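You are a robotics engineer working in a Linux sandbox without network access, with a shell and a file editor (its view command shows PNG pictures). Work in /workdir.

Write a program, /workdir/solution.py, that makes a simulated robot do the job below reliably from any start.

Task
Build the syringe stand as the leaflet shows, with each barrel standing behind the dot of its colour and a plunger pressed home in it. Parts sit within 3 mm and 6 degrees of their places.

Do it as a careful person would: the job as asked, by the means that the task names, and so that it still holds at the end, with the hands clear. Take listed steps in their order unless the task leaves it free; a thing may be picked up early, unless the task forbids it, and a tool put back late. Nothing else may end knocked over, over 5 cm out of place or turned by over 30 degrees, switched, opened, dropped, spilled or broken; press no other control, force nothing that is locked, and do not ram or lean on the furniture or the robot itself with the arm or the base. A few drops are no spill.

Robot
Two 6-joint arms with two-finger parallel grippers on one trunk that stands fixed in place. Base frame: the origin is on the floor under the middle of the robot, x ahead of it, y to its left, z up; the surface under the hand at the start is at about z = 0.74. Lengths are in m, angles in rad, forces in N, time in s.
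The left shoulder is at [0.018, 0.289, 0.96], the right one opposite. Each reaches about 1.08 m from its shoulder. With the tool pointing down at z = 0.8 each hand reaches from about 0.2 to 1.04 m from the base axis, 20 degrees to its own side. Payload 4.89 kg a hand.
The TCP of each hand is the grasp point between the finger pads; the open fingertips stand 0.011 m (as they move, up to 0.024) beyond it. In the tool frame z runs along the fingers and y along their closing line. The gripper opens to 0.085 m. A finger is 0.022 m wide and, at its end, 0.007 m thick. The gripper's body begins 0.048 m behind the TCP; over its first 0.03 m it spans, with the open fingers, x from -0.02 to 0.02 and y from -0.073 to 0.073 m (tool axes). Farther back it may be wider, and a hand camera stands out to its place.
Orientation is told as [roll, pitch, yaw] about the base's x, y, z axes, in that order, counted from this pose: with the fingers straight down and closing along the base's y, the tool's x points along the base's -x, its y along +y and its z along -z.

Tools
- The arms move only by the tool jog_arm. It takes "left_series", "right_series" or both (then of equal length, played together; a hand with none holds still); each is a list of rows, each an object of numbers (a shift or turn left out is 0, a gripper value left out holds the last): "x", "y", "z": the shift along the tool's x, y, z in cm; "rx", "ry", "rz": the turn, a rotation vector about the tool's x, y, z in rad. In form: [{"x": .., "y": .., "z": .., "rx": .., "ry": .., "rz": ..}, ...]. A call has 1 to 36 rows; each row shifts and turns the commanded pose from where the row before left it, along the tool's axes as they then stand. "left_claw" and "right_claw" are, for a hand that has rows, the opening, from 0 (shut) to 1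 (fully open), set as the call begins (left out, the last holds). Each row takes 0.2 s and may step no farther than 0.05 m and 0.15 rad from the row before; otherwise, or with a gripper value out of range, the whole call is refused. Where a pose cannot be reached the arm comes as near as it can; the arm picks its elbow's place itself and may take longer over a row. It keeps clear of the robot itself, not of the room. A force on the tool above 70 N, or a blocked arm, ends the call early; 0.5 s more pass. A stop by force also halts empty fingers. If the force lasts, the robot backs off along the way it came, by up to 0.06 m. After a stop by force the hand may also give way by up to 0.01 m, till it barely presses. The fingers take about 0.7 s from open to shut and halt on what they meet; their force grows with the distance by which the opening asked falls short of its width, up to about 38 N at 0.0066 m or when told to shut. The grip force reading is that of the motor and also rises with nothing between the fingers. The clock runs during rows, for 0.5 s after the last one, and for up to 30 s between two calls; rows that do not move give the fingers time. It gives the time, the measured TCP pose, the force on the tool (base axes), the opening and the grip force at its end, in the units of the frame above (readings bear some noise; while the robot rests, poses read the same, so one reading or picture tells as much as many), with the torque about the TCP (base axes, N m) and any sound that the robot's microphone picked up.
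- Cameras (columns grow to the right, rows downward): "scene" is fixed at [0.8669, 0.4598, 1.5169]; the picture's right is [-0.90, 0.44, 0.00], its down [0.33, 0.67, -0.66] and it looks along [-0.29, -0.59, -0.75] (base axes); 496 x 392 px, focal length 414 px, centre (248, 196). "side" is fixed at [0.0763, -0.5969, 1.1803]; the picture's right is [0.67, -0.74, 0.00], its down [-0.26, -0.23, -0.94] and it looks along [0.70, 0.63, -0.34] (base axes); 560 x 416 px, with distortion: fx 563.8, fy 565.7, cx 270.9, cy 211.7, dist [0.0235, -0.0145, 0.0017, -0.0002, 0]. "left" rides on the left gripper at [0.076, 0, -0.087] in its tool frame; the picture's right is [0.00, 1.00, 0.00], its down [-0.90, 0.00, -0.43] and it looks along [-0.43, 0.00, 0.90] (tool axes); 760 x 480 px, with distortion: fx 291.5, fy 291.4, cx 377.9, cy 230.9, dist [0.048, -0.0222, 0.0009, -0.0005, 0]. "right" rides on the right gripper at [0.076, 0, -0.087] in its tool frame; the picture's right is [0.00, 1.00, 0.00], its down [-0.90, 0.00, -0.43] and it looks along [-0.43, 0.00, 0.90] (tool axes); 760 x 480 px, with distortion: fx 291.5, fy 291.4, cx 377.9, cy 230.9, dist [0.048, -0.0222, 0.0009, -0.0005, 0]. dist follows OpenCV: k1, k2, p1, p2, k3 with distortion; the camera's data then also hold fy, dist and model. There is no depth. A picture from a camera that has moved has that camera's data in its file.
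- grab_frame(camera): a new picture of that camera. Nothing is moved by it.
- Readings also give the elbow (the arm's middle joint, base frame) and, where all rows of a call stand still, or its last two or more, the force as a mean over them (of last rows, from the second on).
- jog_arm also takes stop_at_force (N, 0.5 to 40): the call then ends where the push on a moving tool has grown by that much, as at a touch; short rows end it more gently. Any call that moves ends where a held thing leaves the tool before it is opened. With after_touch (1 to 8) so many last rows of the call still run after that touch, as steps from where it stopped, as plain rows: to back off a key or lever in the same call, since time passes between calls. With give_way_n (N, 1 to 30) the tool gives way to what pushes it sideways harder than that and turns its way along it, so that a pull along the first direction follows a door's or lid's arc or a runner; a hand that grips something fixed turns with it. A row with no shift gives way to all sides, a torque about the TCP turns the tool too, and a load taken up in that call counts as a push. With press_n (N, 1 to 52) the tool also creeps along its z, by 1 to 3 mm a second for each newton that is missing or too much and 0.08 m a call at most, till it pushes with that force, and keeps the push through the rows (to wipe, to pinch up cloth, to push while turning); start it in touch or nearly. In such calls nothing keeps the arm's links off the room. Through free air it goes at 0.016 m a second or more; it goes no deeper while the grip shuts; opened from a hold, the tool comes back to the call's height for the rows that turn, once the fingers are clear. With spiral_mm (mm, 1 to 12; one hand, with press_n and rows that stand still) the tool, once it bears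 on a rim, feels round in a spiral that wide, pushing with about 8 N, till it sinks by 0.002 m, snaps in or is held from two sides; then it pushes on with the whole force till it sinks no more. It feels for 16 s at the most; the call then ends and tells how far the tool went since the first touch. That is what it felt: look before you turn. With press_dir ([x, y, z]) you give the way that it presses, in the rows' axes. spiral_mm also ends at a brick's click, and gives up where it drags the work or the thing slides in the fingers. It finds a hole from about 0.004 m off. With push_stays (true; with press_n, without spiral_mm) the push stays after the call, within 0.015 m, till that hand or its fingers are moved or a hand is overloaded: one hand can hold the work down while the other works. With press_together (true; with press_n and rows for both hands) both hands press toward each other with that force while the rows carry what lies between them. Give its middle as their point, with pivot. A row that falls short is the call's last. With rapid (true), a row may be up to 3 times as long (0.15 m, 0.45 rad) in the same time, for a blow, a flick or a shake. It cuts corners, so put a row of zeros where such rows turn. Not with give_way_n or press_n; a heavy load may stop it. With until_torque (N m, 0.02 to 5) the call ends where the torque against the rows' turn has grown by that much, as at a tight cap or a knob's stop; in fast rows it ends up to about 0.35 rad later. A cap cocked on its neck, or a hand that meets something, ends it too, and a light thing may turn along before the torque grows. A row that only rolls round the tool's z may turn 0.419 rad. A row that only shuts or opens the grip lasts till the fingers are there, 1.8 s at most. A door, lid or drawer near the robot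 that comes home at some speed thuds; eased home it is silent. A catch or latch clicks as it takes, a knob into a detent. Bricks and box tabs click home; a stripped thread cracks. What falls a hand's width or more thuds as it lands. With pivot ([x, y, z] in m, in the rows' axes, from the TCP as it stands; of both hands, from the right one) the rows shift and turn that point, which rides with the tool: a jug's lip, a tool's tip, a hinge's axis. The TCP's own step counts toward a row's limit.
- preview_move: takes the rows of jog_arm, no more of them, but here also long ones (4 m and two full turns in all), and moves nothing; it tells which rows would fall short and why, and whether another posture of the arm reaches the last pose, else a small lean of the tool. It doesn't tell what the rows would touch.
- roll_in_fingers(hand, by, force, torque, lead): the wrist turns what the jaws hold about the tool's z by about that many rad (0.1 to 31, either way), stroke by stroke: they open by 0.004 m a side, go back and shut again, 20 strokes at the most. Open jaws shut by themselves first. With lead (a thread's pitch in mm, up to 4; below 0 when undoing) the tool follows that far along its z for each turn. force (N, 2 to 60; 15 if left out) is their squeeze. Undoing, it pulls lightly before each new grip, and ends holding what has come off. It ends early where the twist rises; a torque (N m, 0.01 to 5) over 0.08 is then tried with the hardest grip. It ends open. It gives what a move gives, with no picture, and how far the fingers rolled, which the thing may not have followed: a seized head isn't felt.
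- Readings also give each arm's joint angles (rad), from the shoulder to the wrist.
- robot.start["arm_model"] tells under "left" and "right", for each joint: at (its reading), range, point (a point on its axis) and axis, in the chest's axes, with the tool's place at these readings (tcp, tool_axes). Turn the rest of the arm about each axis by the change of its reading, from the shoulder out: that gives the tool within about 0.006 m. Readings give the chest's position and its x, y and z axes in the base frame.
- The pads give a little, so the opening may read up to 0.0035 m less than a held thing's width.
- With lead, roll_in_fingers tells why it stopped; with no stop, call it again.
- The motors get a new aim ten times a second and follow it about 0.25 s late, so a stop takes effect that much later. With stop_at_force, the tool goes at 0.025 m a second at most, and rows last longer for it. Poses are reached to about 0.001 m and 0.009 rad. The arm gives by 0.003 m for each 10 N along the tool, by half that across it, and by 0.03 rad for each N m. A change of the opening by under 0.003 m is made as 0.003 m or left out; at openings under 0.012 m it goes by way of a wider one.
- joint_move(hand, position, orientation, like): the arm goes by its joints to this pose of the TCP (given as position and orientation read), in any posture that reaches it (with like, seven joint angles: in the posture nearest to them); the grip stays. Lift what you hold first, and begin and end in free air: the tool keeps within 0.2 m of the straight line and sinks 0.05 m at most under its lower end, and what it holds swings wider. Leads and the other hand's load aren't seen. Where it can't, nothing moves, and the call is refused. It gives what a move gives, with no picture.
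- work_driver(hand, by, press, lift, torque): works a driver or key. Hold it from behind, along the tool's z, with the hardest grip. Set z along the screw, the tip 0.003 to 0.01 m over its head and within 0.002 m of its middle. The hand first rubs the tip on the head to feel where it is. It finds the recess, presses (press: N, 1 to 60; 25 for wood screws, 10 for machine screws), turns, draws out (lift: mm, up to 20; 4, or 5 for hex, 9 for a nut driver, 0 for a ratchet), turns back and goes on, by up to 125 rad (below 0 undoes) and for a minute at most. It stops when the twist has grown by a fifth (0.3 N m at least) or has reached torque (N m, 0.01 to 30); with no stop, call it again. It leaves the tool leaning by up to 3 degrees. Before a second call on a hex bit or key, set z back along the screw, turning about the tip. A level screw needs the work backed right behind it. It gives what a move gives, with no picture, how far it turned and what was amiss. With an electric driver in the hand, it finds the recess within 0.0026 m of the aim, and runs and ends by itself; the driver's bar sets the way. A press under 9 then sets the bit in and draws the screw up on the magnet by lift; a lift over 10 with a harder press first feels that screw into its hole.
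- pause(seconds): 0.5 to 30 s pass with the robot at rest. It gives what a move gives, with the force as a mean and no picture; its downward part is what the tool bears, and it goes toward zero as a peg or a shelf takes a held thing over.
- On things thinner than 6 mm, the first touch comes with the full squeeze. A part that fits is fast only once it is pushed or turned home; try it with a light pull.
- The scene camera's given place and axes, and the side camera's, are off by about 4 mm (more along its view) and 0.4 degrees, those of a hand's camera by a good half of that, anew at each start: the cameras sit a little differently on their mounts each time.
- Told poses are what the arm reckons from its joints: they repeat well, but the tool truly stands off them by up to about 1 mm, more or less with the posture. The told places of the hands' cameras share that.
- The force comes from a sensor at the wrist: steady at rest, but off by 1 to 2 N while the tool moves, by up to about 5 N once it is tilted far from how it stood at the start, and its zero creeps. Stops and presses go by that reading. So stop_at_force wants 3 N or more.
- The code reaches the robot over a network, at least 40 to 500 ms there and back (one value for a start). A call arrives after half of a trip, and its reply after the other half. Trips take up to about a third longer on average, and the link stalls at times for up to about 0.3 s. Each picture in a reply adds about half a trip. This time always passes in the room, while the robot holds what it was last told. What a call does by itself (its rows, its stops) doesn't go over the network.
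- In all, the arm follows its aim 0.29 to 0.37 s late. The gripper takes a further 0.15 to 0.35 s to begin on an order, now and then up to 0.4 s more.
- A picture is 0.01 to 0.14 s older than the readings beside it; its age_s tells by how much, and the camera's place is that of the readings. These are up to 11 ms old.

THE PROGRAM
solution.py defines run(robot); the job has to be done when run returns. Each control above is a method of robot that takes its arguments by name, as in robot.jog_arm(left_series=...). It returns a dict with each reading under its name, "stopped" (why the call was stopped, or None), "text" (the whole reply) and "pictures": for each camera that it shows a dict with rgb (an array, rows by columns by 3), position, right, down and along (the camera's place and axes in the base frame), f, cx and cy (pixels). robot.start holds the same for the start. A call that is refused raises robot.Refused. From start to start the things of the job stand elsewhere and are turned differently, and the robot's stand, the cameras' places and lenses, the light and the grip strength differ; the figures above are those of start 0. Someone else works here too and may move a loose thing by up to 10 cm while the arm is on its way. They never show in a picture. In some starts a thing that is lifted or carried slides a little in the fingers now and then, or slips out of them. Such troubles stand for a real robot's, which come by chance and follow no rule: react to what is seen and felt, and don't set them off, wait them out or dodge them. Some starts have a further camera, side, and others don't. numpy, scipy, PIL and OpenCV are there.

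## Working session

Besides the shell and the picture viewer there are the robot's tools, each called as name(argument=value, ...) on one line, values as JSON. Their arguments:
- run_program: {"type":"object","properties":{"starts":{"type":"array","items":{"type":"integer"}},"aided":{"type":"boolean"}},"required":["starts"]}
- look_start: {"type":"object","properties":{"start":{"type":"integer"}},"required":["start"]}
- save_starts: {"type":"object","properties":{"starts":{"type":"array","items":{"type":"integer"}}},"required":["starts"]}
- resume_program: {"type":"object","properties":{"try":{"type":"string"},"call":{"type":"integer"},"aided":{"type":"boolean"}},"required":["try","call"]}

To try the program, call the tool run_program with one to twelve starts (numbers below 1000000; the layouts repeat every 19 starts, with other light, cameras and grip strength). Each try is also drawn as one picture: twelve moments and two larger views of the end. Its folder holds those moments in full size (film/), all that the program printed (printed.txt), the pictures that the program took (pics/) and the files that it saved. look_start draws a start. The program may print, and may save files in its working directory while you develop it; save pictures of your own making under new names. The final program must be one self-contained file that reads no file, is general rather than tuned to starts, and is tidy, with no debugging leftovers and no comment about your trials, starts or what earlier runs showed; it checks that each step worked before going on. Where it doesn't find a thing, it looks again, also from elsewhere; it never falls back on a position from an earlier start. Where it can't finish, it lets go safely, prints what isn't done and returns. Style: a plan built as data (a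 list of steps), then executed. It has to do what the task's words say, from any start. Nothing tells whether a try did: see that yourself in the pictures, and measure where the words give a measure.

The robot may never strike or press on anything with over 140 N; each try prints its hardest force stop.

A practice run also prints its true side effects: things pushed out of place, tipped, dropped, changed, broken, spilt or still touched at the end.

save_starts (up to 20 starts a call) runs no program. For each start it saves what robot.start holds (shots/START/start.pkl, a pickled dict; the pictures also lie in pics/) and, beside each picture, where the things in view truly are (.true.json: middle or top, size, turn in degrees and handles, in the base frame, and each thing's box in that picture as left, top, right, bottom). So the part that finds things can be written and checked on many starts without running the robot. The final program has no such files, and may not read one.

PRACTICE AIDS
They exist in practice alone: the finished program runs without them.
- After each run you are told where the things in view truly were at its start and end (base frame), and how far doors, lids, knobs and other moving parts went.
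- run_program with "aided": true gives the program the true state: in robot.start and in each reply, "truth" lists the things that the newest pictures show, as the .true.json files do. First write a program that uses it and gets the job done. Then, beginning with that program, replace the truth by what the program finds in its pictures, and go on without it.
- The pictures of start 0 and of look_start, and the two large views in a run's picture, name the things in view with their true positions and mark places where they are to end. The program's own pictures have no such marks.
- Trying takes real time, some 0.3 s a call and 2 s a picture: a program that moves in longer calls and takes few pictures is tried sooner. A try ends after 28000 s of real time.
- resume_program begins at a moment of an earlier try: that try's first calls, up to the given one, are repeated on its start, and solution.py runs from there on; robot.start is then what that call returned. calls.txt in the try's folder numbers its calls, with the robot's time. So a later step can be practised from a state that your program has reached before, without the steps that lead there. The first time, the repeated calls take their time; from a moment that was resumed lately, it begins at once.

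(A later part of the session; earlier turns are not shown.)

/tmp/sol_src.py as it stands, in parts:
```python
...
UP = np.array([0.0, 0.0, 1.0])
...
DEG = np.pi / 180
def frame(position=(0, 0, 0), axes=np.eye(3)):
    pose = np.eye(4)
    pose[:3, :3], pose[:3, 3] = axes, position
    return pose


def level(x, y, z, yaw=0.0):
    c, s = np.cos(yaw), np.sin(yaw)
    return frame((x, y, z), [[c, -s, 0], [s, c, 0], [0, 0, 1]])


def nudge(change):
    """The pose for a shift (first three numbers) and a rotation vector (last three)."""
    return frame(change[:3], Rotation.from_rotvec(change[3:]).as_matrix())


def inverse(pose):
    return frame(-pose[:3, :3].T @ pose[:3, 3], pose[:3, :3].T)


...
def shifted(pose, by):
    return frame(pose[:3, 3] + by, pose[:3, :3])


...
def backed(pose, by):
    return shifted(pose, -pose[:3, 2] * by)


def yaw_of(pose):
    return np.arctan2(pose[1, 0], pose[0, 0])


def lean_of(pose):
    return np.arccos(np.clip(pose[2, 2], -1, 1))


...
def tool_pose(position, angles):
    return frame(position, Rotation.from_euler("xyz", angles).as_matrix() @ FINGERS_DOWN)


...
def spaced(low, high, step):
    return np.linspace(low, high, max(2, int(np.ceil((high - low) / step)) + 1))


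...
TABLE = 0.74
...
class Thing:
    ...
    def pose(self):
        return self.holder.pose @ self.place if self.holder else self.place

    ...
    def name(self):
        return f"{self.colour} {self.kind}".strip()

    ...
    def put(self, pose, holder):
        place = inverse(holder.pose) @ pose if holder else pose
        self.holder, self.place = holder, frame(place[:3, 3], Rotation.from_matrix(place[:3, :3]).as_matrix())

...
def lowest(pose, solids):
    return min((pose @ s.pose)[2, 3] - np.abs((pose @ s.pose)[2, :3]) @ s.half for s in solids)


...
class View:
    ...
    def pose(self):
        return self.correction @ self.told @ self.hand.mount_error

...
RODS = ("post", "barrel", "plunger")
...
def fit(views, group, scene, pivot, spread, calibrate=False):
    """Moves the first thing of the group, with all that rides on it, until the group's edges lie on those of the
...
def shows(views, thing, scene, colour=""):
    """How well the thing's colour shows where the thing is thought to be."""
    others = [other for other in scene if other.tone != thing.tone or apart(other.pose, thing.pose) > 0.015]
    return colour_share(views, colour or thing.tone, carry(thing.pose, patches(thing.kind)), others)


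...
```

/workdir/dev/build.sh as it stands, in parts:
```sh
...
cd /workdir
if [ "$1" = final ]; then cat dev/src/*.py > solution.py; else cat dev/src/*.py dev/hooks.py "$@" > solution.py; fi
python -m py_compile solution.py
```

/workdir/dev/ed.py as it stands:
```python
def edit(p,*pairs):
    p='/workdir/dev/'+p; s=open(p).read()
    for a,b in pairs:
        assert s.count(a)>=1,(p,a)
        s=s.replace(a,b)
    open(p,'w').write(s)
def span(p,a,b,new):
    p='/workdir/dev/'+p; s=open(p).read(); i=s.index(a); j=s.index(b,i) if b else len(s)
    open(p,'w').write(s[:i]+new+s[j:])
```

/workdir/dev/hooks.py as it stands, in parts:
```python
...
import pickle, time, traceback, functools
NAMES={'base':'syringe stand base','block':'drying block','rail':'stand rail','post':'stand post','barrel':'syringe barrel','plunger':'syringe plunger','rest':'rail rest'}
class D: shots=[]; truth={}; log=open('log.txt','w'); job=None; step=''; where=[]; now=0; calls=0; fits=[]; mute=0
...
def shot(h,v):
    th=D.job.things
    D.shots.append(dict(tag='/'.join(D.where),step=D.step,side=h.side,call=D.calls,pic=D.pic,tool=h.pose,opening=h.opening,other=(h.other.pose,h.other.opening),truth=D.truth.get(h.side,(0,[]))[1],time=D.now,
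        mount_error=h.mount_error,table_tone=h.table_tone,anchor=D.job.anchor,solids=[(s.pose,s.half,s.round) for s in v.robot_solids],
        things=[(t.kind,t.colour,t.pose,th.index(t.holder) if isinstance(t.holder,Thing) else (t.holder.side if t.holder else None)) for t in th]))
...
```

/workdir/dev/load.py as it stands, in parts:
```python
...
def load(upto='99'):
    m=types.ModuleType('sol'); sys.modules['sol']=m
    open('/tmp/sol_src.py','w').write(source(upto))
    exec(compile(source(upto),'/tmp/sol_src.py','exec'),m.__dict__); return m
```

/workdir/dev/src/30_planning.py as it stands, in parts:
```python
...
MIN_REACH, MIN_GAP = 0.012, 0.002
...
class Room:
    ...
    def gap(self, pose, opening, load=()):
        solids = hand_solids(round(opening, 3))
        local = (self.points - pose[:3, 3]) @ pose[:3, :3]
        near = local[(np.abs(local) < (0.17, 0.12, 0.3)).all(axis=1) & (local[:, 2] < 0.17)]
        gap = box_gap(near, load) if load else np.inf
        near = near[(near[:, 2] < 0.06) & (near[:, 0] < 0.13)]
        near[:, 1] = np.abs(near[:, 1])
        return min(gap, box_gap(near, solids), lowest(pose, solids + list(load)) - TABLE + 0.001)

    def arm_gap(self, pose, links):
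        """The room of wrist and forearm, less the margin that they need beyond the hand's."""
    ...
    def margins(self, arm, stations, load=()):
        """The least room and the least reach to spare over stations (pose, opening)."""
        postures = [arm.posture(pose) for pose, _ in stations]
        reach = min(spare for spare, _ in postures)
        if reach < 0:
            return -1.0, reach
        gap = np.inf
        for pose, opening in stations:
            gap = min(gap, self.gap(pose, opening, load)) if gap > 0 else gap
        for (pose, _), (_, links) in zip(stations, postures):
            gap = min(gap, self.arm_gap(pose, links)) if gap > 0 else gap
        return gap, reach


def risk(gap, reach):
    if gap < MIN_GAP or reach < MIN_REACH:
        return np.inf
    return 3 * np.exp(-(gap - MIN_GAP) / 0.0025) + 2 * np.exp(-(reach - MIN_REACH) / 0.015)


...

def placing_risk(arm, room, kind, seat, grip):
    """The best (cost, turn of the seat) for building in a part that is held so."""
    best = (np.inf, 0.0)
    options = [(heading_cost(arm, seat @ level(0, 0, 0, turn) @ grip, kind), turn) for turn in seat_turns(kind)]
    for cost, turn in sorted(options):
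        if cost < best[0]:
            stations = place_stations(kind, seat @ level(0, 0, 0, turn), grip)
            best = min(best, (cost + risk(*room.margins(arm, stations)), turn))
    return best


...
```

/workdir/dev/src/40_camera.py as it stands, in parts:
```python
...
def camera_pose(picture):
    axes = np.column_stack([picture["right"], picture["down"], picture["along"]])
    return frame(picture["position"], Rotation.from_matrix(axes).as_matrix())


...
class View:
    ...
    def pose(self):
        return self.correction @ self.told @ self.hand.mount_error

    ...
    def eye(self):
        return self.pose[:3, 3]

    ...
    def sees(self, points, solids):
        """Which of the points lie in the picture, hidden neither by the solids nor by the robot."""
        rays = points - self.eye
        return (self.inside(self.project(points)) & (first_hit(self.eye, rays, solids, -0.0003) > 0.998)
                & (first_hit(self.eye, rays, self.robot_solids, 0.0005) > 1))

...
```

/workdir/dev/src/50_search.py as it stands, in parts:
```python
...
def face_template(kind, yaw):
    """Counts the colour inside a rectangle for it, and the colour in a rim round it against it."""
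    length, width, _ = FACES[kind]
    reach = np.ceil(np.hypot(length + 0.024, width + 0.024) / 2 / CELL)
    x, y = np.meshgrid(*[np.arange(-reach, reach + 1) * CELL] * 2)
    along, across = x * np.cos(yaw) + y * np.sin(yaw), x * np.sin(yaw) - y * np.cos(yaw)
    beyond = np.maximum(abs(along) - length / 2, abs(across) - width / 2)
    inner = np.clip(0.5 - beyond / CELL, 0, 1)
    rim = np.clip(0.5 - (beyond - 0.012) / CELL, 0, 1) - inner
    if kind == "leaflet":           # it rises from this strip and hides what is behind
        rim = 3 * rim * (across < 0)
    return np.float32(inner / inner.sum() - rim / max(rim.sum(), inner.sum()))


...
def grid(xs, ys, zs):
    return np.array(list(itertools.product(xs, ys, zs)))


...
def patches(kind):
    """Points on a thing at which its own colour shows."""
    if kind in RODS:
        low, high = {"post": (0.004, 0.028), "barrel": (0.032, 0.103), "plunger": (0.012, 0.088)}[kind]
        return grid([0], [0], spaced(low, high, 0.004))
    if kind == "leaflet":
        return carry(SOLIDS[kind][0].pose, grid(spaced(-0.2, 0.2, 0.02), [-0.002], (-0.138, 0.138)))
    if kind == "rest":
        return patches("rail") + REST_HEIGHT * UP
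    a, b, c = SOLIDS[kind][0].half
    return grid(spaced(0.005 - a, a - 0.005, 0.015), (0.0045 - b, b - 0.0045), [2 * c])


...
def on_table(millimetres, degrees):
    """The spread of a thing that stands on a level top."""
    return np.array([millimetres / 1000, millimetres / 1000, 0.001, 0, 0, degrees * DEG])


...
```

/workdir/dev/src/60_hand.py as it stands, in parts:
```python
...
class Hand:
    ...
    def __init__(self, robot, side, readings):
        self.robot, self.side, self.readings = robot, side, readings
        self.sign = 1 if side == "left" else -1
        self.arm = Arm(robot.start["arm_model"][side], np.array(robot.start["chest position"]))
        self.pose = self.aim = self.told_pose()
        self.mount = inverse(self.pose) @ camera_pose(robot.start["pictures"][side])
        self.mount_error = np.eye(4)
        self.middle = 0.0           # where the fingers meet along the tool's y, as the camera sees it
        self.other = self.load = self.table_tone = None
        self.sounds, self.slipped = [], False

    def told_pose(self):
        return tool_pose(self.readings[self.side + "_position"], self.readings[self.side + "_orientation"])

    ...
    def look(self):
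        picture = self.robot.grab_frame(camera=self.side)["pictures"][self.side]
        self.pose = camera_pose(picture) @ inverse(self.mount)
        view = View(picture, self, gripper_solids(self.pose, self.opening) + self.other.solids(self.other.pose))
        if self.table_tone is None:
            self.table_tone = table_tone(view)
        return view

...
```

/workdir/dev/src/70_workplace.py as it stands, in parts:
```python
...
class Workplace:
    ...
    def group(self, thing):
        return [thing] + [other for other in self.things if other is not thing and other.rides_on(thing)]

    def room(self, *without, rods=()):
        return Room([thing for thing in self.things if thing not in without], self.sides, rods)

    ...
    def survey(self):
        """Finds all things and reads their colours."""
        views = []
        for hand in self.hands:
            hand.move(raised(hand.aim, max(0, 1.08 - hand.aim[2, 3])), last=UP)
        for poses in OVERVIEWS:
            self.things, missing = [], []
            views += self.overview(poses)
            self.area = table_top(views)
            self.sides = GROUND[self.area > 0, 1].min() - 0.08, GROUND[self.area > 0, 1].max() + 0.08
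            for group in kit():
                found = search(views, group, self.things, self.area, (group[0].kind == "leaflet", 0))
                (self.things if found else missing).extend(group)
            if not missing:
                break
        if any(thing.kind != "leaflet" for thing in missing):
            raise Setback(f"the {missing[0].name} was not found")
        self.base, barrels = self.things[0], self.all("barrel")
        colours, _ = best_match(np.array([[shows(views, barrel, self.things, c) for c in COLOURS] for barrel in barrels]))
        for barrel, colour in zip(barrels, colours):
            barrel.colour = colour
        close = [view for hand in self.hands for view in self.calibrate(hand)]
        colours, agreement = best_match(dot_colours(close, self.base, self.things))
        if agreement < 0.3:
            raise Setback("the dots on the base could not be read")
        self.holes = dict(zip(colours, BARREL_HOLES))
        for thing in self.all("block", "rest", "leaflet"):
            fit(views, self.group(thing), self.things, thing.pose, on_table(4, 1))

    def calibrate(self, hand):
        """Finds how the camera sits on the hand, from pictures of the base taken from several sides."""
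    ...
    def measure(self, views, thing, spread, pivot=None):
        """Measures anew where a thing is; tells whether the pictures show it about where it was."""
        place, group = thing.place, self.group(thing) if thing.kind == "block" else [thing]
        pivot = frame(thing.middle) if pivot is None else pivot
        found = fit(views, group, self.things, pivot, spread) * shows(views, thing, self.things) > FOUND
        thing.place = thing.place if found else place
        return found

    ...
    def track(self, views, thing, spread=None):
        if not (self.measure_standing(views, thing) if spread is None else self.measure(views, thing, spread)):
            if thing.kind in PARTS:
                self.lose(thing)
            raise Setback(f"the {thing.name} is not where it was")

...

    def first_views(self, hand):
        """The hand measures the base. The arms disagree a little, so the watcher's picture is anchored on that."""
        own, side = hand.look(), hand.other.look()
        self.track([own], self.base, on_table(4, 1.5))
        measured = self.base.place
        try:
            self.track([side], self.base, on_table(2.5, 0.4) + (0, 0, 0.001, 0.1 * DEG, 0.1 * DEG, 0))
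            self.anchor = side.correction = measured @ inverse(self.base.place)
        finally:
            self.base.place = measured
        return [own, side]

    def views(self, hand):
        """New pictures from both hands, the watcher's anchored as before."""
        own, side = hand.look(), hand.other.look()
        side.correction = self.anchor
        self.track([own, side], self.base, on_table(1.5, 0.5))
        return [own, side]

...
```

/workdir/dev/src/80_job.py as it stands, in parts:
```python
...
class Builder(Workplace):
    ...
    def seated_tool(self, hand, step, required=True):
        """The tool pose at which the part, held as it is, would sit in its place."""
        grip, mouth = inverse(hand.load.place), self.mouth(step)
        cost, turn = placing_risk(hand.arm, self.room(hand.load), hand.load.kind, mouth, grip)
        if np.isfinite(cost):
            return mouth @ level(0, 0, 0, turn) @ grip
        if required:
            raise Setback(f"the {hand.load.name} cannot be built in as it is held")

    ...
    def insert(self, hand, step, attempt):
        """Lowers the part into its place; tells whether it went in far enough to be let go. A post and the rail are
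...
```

View /workdir/view/a.png

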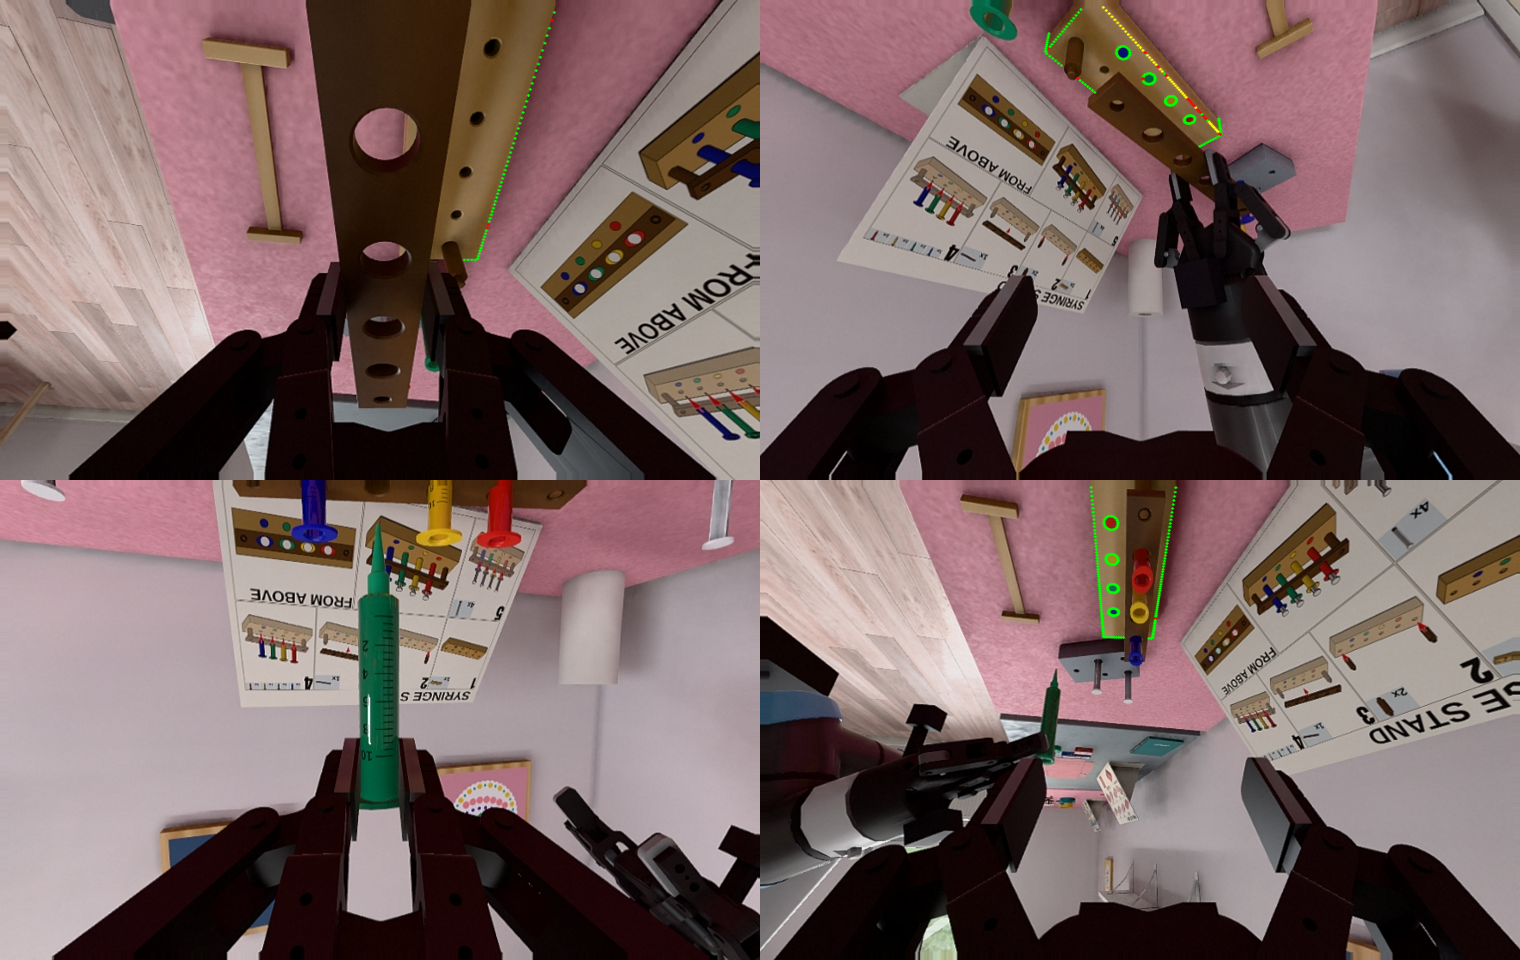

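```bash
cd /workdir; sed -n '340,360p;419,452p' runs/018_start0/log.txt | cut -c1-150
```

```text
1363.0 472     track rl base q 0.82 c 0.72 err   1.6   1.0  -0.9 dyaw -0.1  
1363.0 472     load 60 q [0.77 0.42 0.77 0.42 0.77 0.42 0.64 0.41] moved 16.9 17.8 err   2.9  -0.5  -1.8 rel   1.3  -1.6  -0.9 lean 17.8/0 op 0.0119 m
1373.1 476     track rl base q 0.79 c 0.80 err   1.5   1.1  -1.0 dyaw -0.0  
1373.1 476     load 60 q [0.59 0.66 0.63 0.66 0.6  0.64 0.56 0.53] moved 14.6 17.4 err   2.2  -1.0  -1.7 rel   0.7  -2.1  -0.7 lean 17.3/17 op 0.0119 
1382.4 480     track rl base q 0.76 c 0.73 err   1.6   0.9  -1.1 dyaw -0.1  
1382.4 480     load 60 q [0.77 0.55 0.77 0.55 0.78 0.55 0.71 0.5 ] moved 0.6 0.8 err   2.6  -0.8  -1.2 rel   0.9  -1.7  -0.2 lean 0.7/0 op 0.0119 mid 
1391.9 481   insert True 0.768 -0.147 0.891 r0 t35 h-6 height 38.3
1391.9 481   let_go
1397.2 485     track rl base q 0.80 c 0.73 err   1.5   0.9  -1.2 dyaw -0.1  
1397.2 485     track rl plunger q 0.70 c 0.22 err   1.9   1.5  -2.9 rel   0.4   0.6  -1.7 lean 0.0/0  MISSING
1397.2 485 !!!! track the plunger is not where it was fits [0.73 0.7  0.22]
1397.2 485   recover
1409.2 487   take_stock
1424.6 495     track lrlr base q 0.88 c 0.85 err   1.2   1.1  -0.3 dyaw -0.0  
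1424.6 495     track lrlr block q 0.89 c 0.97 err   0.8   0.7  -0.7 dyaw 0.3  
1424.6 495     track lrlr block q 0.79 c 0.94 err   2.2   1.6  -0.5 dyaw 0.4  
1424.6 495     track lrlr leaflet q 0.70 c 0.93   
1437.3 500     track rr base q 0.70 c 0.96 err   1.1   0.9  -0.9 dyaw -0.0  
1437.3 500     track rr plunger q 0.95 c 0.62 err   1.6   1.6  -1.7 rel   0.4   0.7  -0.8 lean 0.2/0  
1437.3 500   sought plunger err   1.6   1.6  -1.7 rel   0.4   0.7  -0.8 lean 0.2/0 [ 0.775 -0.147  0.83 ] [0.93 0.29 0.7  0.96 0.95 0.62]
1437.3 500 == build in the plunger 0.069
1651.0 582 == inspect the base 0.0
1662.1 587     track rr base q 0.72 c 0.96 err   1.3   0.8  -1.0 dyaw -0.0  
1662.1 587     track rr blue barrel q 0.83 c 0.00 err   0.9   1.9  -1.7 rel  -0.4   1.0  -0.7 dyaw 2.4 lean 0.5/0 skew 0.5 MISSING
1662.1 587 !!!! track the blue barrel is not where it was fits [0.96 0.83 0.  ]
1662.1 587   recover
1669.7 589   take_stock
1684.9 597     track lrlr base q 0.86 c 0.84 err   1.1   1.1   0.2 dyaw -0.0  
1684.9 597     track lrlr block q 0.86 c 0.97 err   0.4   0.3  -0.1 dyaw 0.4  
1684.9 597     track lrlr block q 0.64 c 0.89 err   2.2   2.3   0.4 dyaw 0.5  
1684.9 597     track lrlr leaflet q 0.68 c 0.93   
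1695.0 601     track rr base q 0.71 c 0.96 err   1.4   1.0  -1.0 dyaw -0.0  
1695.0 601     track rr blue barrel q 0.86 c 0.00 err   1.1   2.0  -1.7 rel  -0.4   1.0  -0.7 dyaw 2.4 lean 0.5/0 skew 0.5 MISSING
1704.3 605     track rr base q 0.72 c 0.95 err   1.2   1.0  -1.0 dyaw -0.0  
1704.3 605     track rr blue barrel q 0.89 c 0.00 err   0.4   1.5  -1.5 rel  -0.8   0.5  -0.5 dyaw 2.0 lean 0.0/0 skew 0.0 MISSING
1704.3 605     line [ 0.773 -0.148  0.814] [-0.03  0.01  1.  ] 0.39
1714.5 609     line [ 0.78  -0.153  0.845] [ 0.55  0.12 -0.83] 0.68
1714.5 609     line [ 0.838 -0.134  0.772] [ 0.7   0.11 -0.71] 0.33
1725.8 613     line [ 0.771 -0.136  0.772] [-0.79 -0.61  0.12] 0.35
1725.8 613     line [ 0.806 -0.177  0.828] [ 0.62 -0.59 -0.52] 0.29
1737.2 617     line [ 0.821 -0.183  0.777] [ 0.43 -0.19 -0.88] 0.48
1737.2 617   sought blue barrel LOST [ 0.807 -0.177  0.786] [0.34 0.6  0.   0.6  0.72 0.  ]
1757.1 625     track lrlrlrlr base q 0.88 c 0.85 err   1.1   0.9   0.2 dyaw -0.2  
1757.1 625     track lrlrlrlr block q 0.90 c 0.95 err   0.6   0.3   0.1 dyaw 0.5  
1757.1 625     track lrlrlrlr block q 0.80 c 0.91 err   2.0   1.6  -0.5 dyaw 0.3  
1757.1 625     track lrlrlrlr leaflet q 0.64 c 0.94   
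1757.1 625     line [ 0.774 -0.147  0.813] [ 0.06  0.02 -1.  ] 0.31
1770.0 629     line [ 0.777 -0.155  0.849] [ 0.54  0.15 -0.83] 0.68
1770.0 629     line [ 0.794 -0.171  0.84 ] [-0.59  0.71  0.38] 0.22
1781.6 633     line [ 0.826 -0.184  0.777] [-0.48  0.16  0.87] 0.48
1781.6 633     line [ 0.789 -0.143  0.777] [ 0.79  0.29 -0.55] 0.20
1793.6 637     line [ 0.806 -0.134  0.775] [ 0.53  0.29 -0.8 ] 0.42
1793.6 637   sought blue barrel err  36.0  22.5 -42.5 rel  34.8  21.6 -42.8 dyaw 20.5 lean 35.3/0 [ 0.81  -0.126  0.762] [0.68 0.81 0.   0.56 0.58 0.5
1793.6 637 == build in the blue barrel 0.069
1793.6 637 !!!! build_in no grip on the blue barrel has room fits [0.56 0.58 0.58]
```

```bash
cd /workdir; grep -v 'track .* \(block\|leaflet\)' runs/018_start12/log.txt | sed -n '42,90p' | cut -c1-150
```

```text
 199.8  78   insert True 0.914 0.131 0.808 r0 t30 h6 height -0.2
 199.8  78   let_go
 205.2  82     track lr base q 0.91 c 0.98 err  -0.9  -0.9  -1.6 dyaw -0.2  
 205.2  82     track lr post q 0.99 c 0.81 err  -0.4  -0.7  -1.9 rel   0.5   0.2  -0.4 lean 0.5/0  
 205.2  82 == build in the rail 0.0
 205.2  82   fetch left 0.752 -0.010 0.772 r0 t30 h-62 ahead 63.1
 213.3  85     track l rail q 0.76 c 0.94 err  -0.3  -0.6  -1.0 rel   0.7   0.3   0.6 dyaw 0.1 lean 0.0/0  
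 221.3  88     track l rail q 0.71 c 0.90 err   0.0  -0.5  -1.2 rel   1.0   0.4   0.3 dyaw -0.0 lean 0.0/0  
 226.9  90   fetched op 0.0341
 228.7  91   bring
 236.3  93     watch 0.814 -0.047 1.116 r0 t28 h30
 236.3  95     track l base q 0.11 c 0.93 err  -0.9  -0.9  -1.6 dyaw -0.2  MISSING
 236.3  95 !!!! track the base is not where it was fits [0.9  0.11 0.93]
 236.3  95   recover
 246.9  97   take_stock
 253.7 101     track rr base q 0.83 c 0.93 err   1.1  -0.8  -0.1 dyaw -0.6  
 253.7 101 == build in the rail 0.0
 253.7 101   bring
 263.4 103     watch 0.752 -0.028 1.082 r-0 t40 h15
 263.4 105     track l base q 0.10 c 0.93 err   1.1  -0.8  -0.1 dyaw -0.6  MISSING
 263.4 105 !!!! track the base is not where it was fits [0.99 0.1  0.93]
 263.4 105   recover
 273.8 107   take_stock
 280.4 111     track rr base q 0.84 c 0.92 err   0.7  -1.2   0.4 dyaw -0.6  
 280.4 111 == build in the rail 0.0
 280.4 111   bring
 290.1 113     watch 0.752 -0.028 1.082 r-0 t40 h15
 290.1 115     track l base q 0.10 c 0.93 err   0.7  -1.2   0.4 dyaw -0.6  MISSING
 290.1 115 !!!! track the base is not where it was fits [0.98 0.1  0.93]
 290.1 115   recover
 300.5 117   take_stock
 307.1 121     track rr base q 0.81 c 0.91 err   0.5  -1.3   0.7 dyaw -0.6  
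 307.1 121 == build in the rail 0.0
 307.1 121   lay_down
 322.8 124       * 10 (left hand): F was asked; the commanded pose now lies on the row's line, as far along as the tool got  [1.3, -0.8, 1.6] [0.7794,
 337.6 131     line [0.808 0.502 0.758] [ 0.87  0.47 -0.12] 0.76
 345.8 135     line [0.807 0.497 0.744] [0.86 0.5  0.  ] 0.72
 345.8 135   sought rail err  -0.1  -0.4  -1.9 dyaw 0.3 lean 1.6/0 [0.806 0.495 0.743] [0.81 0.81 0.86 0.81 0.81 0.86]
 345.8 135 !!!! build_in no grip on the rail has room fits [0.81 0.81 0.86]
 345.8 135   recover
 357.0 137   take_stock
 370.0 145     track lrlr base q 0.71 c 0.85 err   0.4  -0.6  -0.2 dyaw -0.6  
 370.0 145 == build in the rail 0.0
 370.0 145 !!!! build_in no grip on the rail has room fits [0.77 0.5  0.99]
 370.0 145   recover
 381.0 147   take_stock
 394.0 155     track lrlr base q 0.73 c 0.87 err   0.4  -0.8  -0.5 dyaw -0.5  
 394.0 155 == build in the rail 0.0
 394.0 155 !!!! build_in no grip on the rail has room fits [0.78 0.52 0.99]
```

```bash
cd /workdir; sed -n '327,341p' runs/018_start0/log.txt | cut -c1-170; cat > /tmp/a.py <<'E'
import sys; sys.path.insert(0,'/workdir/dev')
from data import *
ims=[]
for run,calls in (('018_start0',(471,472)),('018_start0',(484,485))):
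    V,th=at(run,calls)
    p=[t for t in th if t.kind=='plunger' and abs(t.pose[1,3]+.147)<.03][0]
    V[1].correction=V[1].shot['anchor']
    for v in V: print(v.shot['call'],v.hand.side,v.shot['tag'],shows([v],p,th)); ims.append(draw(v,[p],th,1,False))
sheet(ims,W=1520)
E
python /tmp/a.py
```

```text
1315.0 454 == build in the plunger 0.069
1315.0 454   fetch right 0.798 -0.315 0.818 r0 t35 h-20 ahead 12.0
1324.7 457     track r block q 0.82 c 0.87 err   0.9   1.0  -0.9 dyaw 0.4  
1332.0 460     track r block q 0.82 c 0.89 err   1.2   0.9  -1.1 dyaw 0.4  
1332.0 460     track rr plunger q 0.83 c 0.84 err   0.7   0.5  -0.8 rel  -0.5  -0.5   0.1 lean 0.2/0  
1338.6 462   fetched op 0.0132
1340.8 463   bring
1353.5 466     watch 0.774 0.038 1.083 r0 t40 h-90
1353.5 468     track r base q 0.57 c 0.95 err   1.6   0.9  -0.9 dyaw -0.1  
1353.5 468     track l base q 0.76 c 0.71 err   1.1   0.3  -0.7 dyaw 0.3  
1353.5 468     track rl blue barrel q 0.87 c 0.56 err   2.2   1.0  -1.6 rel   0.6   0.0  -0.7 dyaw 0.4 lean 0.5/0 skew 0.5 
1353.5 468     load 60 q [0.73 0.57 0.81 0.57 0.68 0.64 0.73 0.57] moved 2.1 0.8 err   1.0  -1.2  -1.4 rel  -0.6  -2.1  -0.5 lean 0.4/0 op 0.0119 mid -0.6
1353.5 468   line_up
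1363.0 472     track rl base q 0.82 c 0.72 err   1.6   1.0  -0.9 dyaw -0.1  
1363.0 472     load 60 q [0.77 0.42 0.77 0.42 0.77 0.42 0.64 0.41] moved 16.9 17.8 err   2.9  -0.5  -1.8 rel   1.3  -1.6  -0.9 lean 17.8/0 op 0.0119 mid -0.6
471 right build_in/line_up/views 0.5247491
472 left build_in/line_up/views 0.18578501
484 right build_in/let_go/views 0.666665
485 left build_in/let_go/views 0.18503278
```

View /workdir/view/a.png

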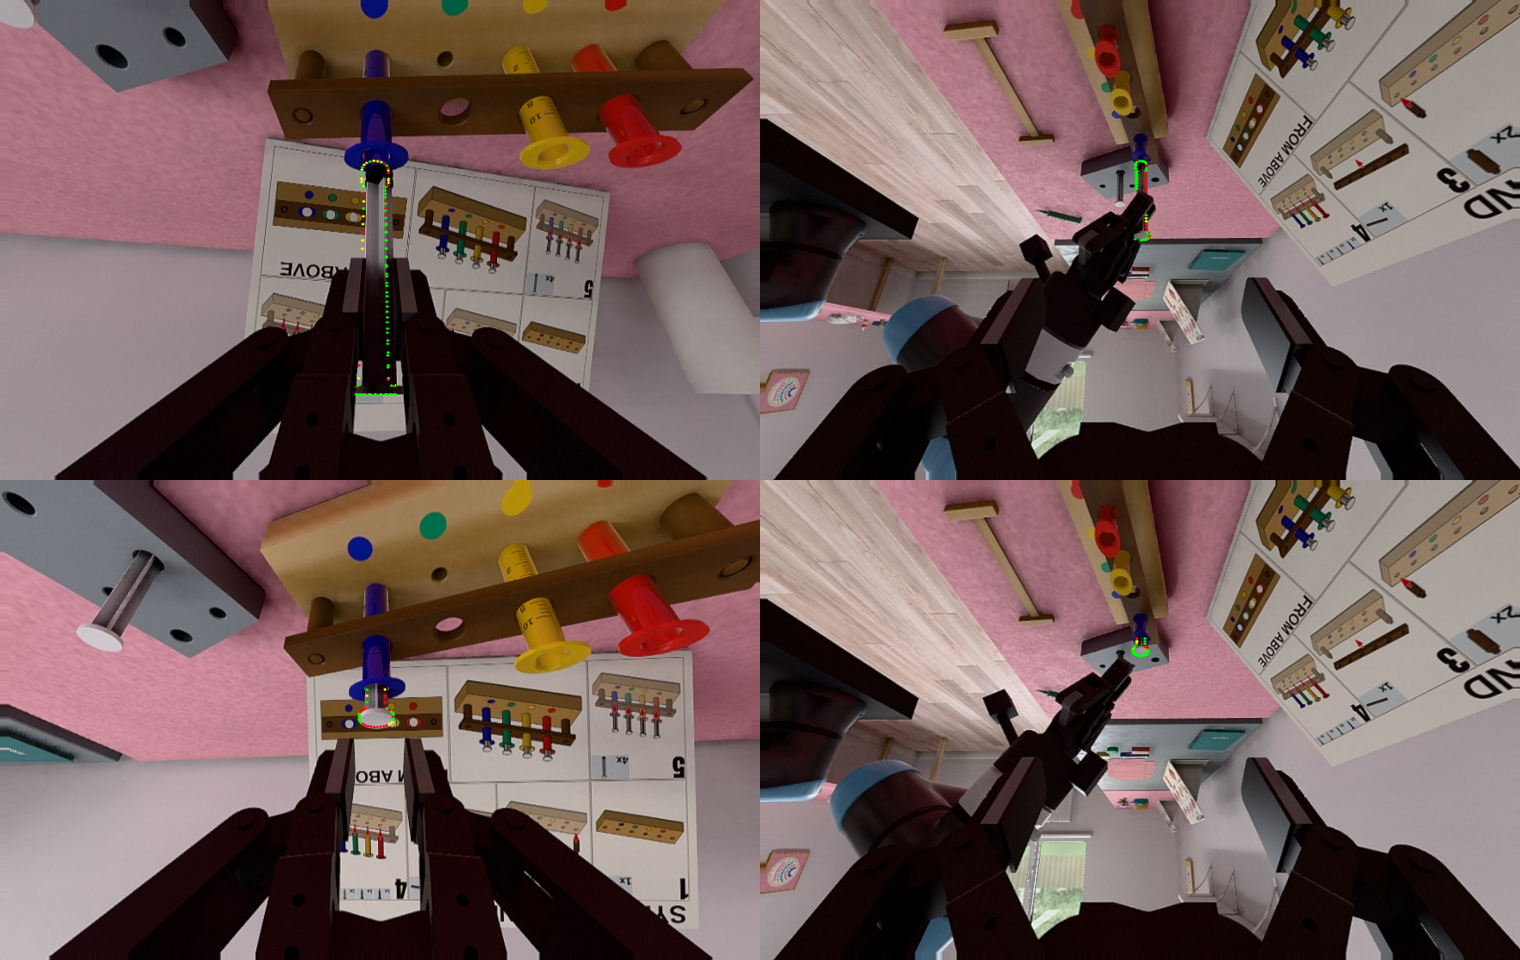

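```bash
cd /workdir/dev; cat > /tmp/e.py <<'E'
import sys; sys.path.insert(0,'/workdir/dev')
from ed import *
# --- colour patches
span('src/50_search.py','    if kind in RODS:\n        low, high','    if kind == "leaflet":\n        return carry','''    if kind in RODS:
        low, high = {"post": (0.004, 0.028), "barrel": (0.032, 0.103), "plunger": (0.012, 0.074)}[kind]
        top = {"barrel": grid((-0.0135, -0.0115, 0.0115, 0.0135), [0], [0.1153]),
               "plunger": grid((-0.003, 0, 0.003), (-0.002, 0.002), [0.1008])}.get(kind, [])
        return np.array([*grid([0], [0], spaced(low, high, 0.004)), *top])
''')
# --- the arms' disagreement
edit('src/40_camera.py',('return self.correction @ self.told @ self.hand.mount_error','return self.correction @ shifted(self.told, self.hand.arm_error) @ self.hand.mount_error'))
edit('src/60_hand.py',
 ('''        self.pose = self.aim = self.told_pose()
''','''        self.arm_error, self.mount_error = np.zeros(3), np.eye(4)
        self.pose = self.aim = self.told_pose()
'''),
 ('''        self.mount_error = np.eye(4)
        self.middle''','''        self.middle'''),
 ('return tool_pose(self.readings[self.side + "_position"], self.readings[self.side + "_orientation"])','return tool_pose(self.arm_error + self.readings[self.side + "_position"], self.readings[self.side + "_orientation"])\n\n    def correct(self, by):\n        """Counts all poses of this arm as shifted from now on."""\n        self.arm_error, self.pose, self.aim = self.arm_error + by, shifted(self.pose, by), shifted(self.aim, by)'),
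 ('self.pose = camera_pose(picture) @ inverse(self.mount)','self.pose = shifted(camera_pose(picture), self.arm_error) @ inverse(self.mount)'))
edit('src/70_workplace.py',
 ('''        close = [view for hand in self.hands for view in self.calibrate(hand)]
''','''        close, places = [], []
        for hand in self.hands:
            close += self.calibrate(hand)
            places.append(self.base.pose[:3, 3])
        agreed = np.r_[np.mean(places, axis=0)[:2], TABLE]
        self.base.place = frame(agreed, self.base.pose[:3, :3])
        for hand, place in zip(self.hands, places):
            hand.correct(agreed - place)
'''))
span('src/70_workplace.py','    def first_views','    def views','''    def first_views(self, hand):
        """The watcher measures the base. The arms disagree a little, so its picture is then anchored on as much of the
        stand as the working hand sees."""
        own, side = hand.look(), hand.other.look()
        self.track([side], self.base, on_table(4, 1.5))
        watched, spread = self.base.pose, on_table(1.5, 0.4) + (0, 0, 0.0005, 0.1 * DEG, 0.1 * DEG, 0)
        if not self.measure([own], self.base, spread):
            fit([own], self.group(self.base), self.things, frame(self.base.middle), spread / 1.5)
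        self.anchor = side.correction = self.base.pose @ inverse(watched)
        self.base.place = level(*self.base.pose[:3, 3], yaw_of(self.base.pose))
        return [own, side]

''')
# --- margins
edit('src/30_planning.py',
 ('lowest(pose, solids + list(load)) - TABLE + 0.001)','lowest(pose, solids + list(load)) - TABLE + 0.003)'),
 ('def placing_risk(arm, room, kind, seat, grip):','def placing_risk(arm, room, kind, seat, grip, slack=0.0):'),
 ('best = min(best, (cost + risk(*room.margins(arm, stations)), turn))','best = min(best, (cost + risk(*np.add(room.margins(arm, stations), slack)), turn))'),
 ('gap = min(gap, self.gap(pose, opening, load)) if gap > 0 else gap','gap = min(gap, self.gap(pose, opening, load)) if gap > -MIN_GAP else gap'),
 ('gap = min(gap, self.arm_gap(pose, links)) if gap > 0 else gap','gap = min(gap, self.arm_gap(pose, links)) if gap > -MIN_GAP else gap'))
edit('src/80_job.py',('hand.load.kind, mouth, grip)','hand.load.kind, mouth, grip, slack=0.003)'))
E
python /tmp/e.py; cat load.py; cat shots.py
```

```text
import glob,sys,types
def source(upto='99'):
    return ''.join(open(f).read() for f in sorted(glob.glob('/workdir/dev/src/*.py')) if f.split('/')[-1][:2]<=upto)
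def load(upto='99'):
    m=types.ModuleType('sol'); sys.modules['sol']=m
    open('/tmp/sol_src.py','w').write(source(upto))
    exec(compile(source(upto),'/tmp/sol_src.py','exec'),m.__dict__); return m
import pickle,numpy as np,sys
sys.path.insert(0,'/workdir/dev')
def shots(run): return pickle.load(open(f'/workdir/runs/{run}/shots.pkl','rb'))
```

```bash
cd /workdir/dev; cat > /tmp/e.py <<'E'
import sys; sys.path.insert(0,'/workdir/dev')
from ed import *
edit('src/70_workplace.py',
 ("on_table(1.5, 0.4) + (0, 0, 0.0005, 0.1 * DEG, 0.1 * DEG, 0)","on_table(1.5, 0.4)"),
 ("        self.base.place = level(*self.base.pose[:3, 3], yaw_of(self.base.pose))\n",""))
edit('data.py',('s.mount_error=np.eye(4); s.opening=.0853','s.mount_error=np.eye(4); s.arm_error=np.zeros(3); s.opening=.0853'),
 ("h.table_tone=sh['table_tone']; h.middle=0","h.table_tone=sh['table_tone']; h.middle=0; h.arm_error=sh.get('arm_error',np.zeros(3))"),
 ("h.mount=inverse(h.pose)@camera_pose(sh['pic'])","h.mount=inverse(h.pose)@shifted(camera_pose(sh['pic']),sh.get('arm_error',np.zeros(3)))"))
edit('hooks.py',("mount_error=h.mount_error,","mount_error=h.mount_error,arm_error=h.arm_error,"))
E
python /tmp/e.py
cat > t_load.py <<'E'
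# table of (edge quality, colour, swing error) for all hypotheses of measure_load on logged pairs
import os; os.environ['UPTO']='99'
from data import *
import data
NAMES={'rail':'stand rail','post':'stand post','barrel':'syringe barrel','plunger':'syringe plunger'}
out=[]
for run in sys.argv[2:]:
    S=data._shots(run)
    for a,b in zip(S,S[1:]):
        if not(b['call']==a['call']+1 and a['side']!=b['side'] and a['tag'].endswith('line_up/views')): continue
        V,th=at(run,(a['call'],b['call'])); V[1].correction=b['anchor']; hand=V[0].hand
        part=[t for t in th if t.holder is hand]
        if not part or part[0].kind not in sys.argv[1]: continue
        part=part[0]; U=[u for u in a['truth']+b['truth'] if u['name']==NAMES[part.kind]]
        if not U: continue
        u=min(U,key=lambda u:np.linalg.norm(u['centre']-part.middle))
        if np.linalg.norm(u['centre']-part.middle)>.005 or u['tilt']>1: continue
        held=part.pose; across,axis=hand.pose[:3,1],held[:3,2]
        pivot=frame(backed(hand.pose,-.012)[:3,3],Rotation.align_vectors([axis,across],[UP,(0,1,0)],(10,1))[0].as_matrix())
        spread=np.array([0.002,0.001,0.003,0.5*DEG,3*DEG,1.5*DEG]); rows=[]
        for swing in (0,-7,7,-14,14,-21,21,-28,28,-42,42,-56,56):
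            part.put(pivot@nudge([0,0,0,0,swing*DEG,0])@inverse(pivot)@held,hand)
            fit(V,[part],th,pivot,spread*(2,1,2,1,1,1)); q=fit(V,[part],th,pivot,spread/2)
            rows.append((lean_of(part.pose)/DEG,q,shows(V,part,th),shows(V[1:],part,th),fit(V[1:],[part],th,pivot,spread/50)))
        rows=np.array(rows); good=rows[rows[:,0]<2.5]; bad=rows[rows[:,0]>4]
        f=lambda r:' '.join('%.2f'%x for x in r[r[:,1].argmax()][1:]) if len(r) else '-'
        print(run[4:],a['call'],part.name[:7],len(good),'good',f(good),'| bad',f(bad),'%.0f'%bad[bad[:,1].argmax(),0],'| max c %.2f'%bad[:,2].max(),flush=True)
        out.append((run,a['call'],part.kind,rows))
pickle.dump(out,open('/tmp/load_%s.pkl'%sys.argv[1],'wb'))
E
(python t_load.py plunger 018_start0 018_start1 018_start2 > /tmp/o1 2>&1 & python t_load.py barrel 018_start0 018_start1 018_start2 >/tmp/o2 2>&1; wait); cat /tmp/o1 /tmp/o2
```

```text
start0 471 plunger 3 good 0.77 0.66 0.53 0.90 | bad 0.63 0.61 0.78 0.49 18 | max c 0.67
start0 479 plunger 3 good 0.78 0.78 0.85 0.90 | bad 0.66 0.63 0.84 0.40 20 | max c 0.73
start0 517 plunger 2 good 0.90 0.66 0.93 0.92 | bad 0.76 0.53 0.73 0.74 4 | max c 0.69
start0 555 plunger 3 good 0.91 0.60 0.93 0.94 | bad 0.60 0.37 0.39 0.52 10 | max c 0.67
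start1 246 plunger 3 good 0.84 0.82 0.93 0.88 | bad 0.78 0.64 0.53 0.73 6 | max c 0.64
start1 267 plunger 2 good 0.61 0.70 0.75 0.58 | bad 0.60 0.80 0.77 0.45 7 | max c 0.80
start1 273 plunger 3 good 0.78 0.69 0.78 0.86 | bad 0.65 0.56 0.30 0.47 20 | max c 0.81
start1 276 plunger 3 good 0.82 0.78 0.94 0.90 | bad 0.71 0.54 0.63 0.55 6 | max c 0.78
start1 314 plunger 2 good 0.86 0.81 0.94 0.75 | bad 0.70 0.75 0.90 0.30 12 | max c 0.78
start1 336 plunger 3 good 0.87 0.83 0.94 0.89 | bad 0.72 0.41 0.10 0.70 32 | max c 0.76
start2 230 plunger 3 good 0.88 0.79 0.79 0.90 | bad 0.73 0.60 0.50 0.56 7 | max c 0.65
start2 251 plunger 3 good 0.90 0.68 0.67 0.92 | bad 0.69 0.58 0.39 0.50 10 | max c 0.58
start2 289 plunger 3 good 0.87 0.76 0.94 0.88 | bad 0.68 0.84 0.86 0.52 9 | max c 0.84
start2 292 plunger 2 good 0.90 0.75 0.94 0.94 | bad 0.68 0.81 0.90 0.39 9 | max c 0.81
start2 313 plunger 3 good 0.90 0.77 0.94 0.96 | bad 0.69 0.86 0.92 0.43 7 | max c 0.86
start0 177 blue ba 3 good 0.93 0.89 0.84 0.89 | bad 0.78 0.84 0.74 0.66 4 | max c 0.85
start0 201 red bar 3 good 0.91 0.88 0.86 0.89 | bad 0.75 0.82 0.92 0.65 5 | max c 0.87
start0 204 red bar 3 good 0.87 0.88 0.87 0.83 | bad 0.72 0.81 0.92 0.62 5 | max c 0.87
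start0 229 yellow  4 good 0.89 0.92 0.89 0.86 | bad 0.70 0.93 0.85 0.57 11 | max c 0.93
start1 124 red bar 3 good 0.90 0.86 0.88 0.89 | bad 0.73 0.85 0.87 0.58 6 | max c 0.85
start1 127 red bar 3 good 0.91 0.87 0.91 0.93 | bad 0.72 0.83 0.89 0.60 5 | max c 0.83
start1 151 blue ba 3 good 0.90 0.91 0.92 0.91 | bad 0.65 0.83 0.79 0.57 5 | max c 0.83
start1 175 green b 3 good 0.92 0.79 0.88 0.92 | bad 0.59 0.65 0.68 0.50 19 | max c 0.65
start1 178 green b 4 good 0.88 0.75 0.77 0.81 | bad 0.68 0.72 0.79 0.58 12 | max c 0.74
start1 202 yellow  3 good 0.95 0.91 0.87 0.95 | bad 0.61 0.93 0.89 0.49 10 | max c 0.93
start2 126 red bar 4 good 0.89 0.90 0.88 0.88 | bad 0.73 0.86 0.75 0.62 5 | max c 0.86
start2 150 blue ba 4 good 0.96 0.93 0.92 0.93 | bad 0.65 0.86 0.77 0.48 5 | max c 0.87
start2 174 green b 4 good 0.84 0.80 0.78 0.72 | bad 0.70 0.72 0.50 0.60 16 | max c 0.73
start2 201 yellow  3 good 0.91 0.87 0.88 0.95 | bad 0.67 0.87 0.86 0.53 8 | max c 0.87
```

```bash
cd /workdir; grep -h -B3 'no place to look' runs/018_start*/log.txt | cut -c1-150 | head -24
```

```text
2492.7 837     track lrlr block q 0.63 c 0.91 err   2.6   2.2  -0.4 dyaw 0.4  
2492.7 837     track lrlr leaflet q 0.67 c 0.91   
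2492.7 837     line [0.811 0.609 0.744] [ 1.    0.02 -0.02] 0.34
2502.4 840 !!!! stand_off the left hand has no place to look from fits [0.67 0.91 0.12]
--
2561.7 864     track lrlr block q 0.65 c 0.91 err   2.5   1.8  -0.5 dyaw 0.5  
2561.7 864     track lrlr leaflet q 0.66 c 0.92   
2561.7 864     line [0.813 0.61  0.743] [-1.    0.04 -0.01] 0.35
2568.7 866 !!!! stand_off the left hand has no place to look from fits [0.66 0.92 0.13]
--
2627.7 890     track lrlr block q 0.61 c 0.90 err   2.6   2.1  -0.2 dyaw 0.5  
2627.7 890     track lrlr leaflet q 0.66 c 0.93   
2627.7 890     line [0.811 0.611 0.743] [ 1.   -0.04  0.  ] 0.36
2634.8 892 !!!! stand_off the left hand has no place to look from fits [0.66 0.93 0.13]
--
2694.2 916     track lrlr block q 0.78 c 0.95 err   2.5   1.5  -0.8 dyaw 0.4  
2694.2 916     track lrlr leaflet q 0.65 c 0.92   
2694.2 916     line [0.819 0.61  0.743] [-1.   -0.02  0.01] 0.34
2701.2 918 !!!! stand_off the left hand has no place to look from fits [0.65 0.92 0.13]
--
2760.9 942     track lrlr block q 0.62 c 0.90 err   2.6   2.0  -0.3 dyaw 0.5  
2760.9 942     track lrlr leaflet q 0.65 c 0.93   
2760.9 942     line [0.814 0.608 0.744] [ 1.    0.04 -0.02] 0.35
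2768.0 944 !!!! stand_off the left hand has no place to look from fits [0.65 0.93 0.12]
```

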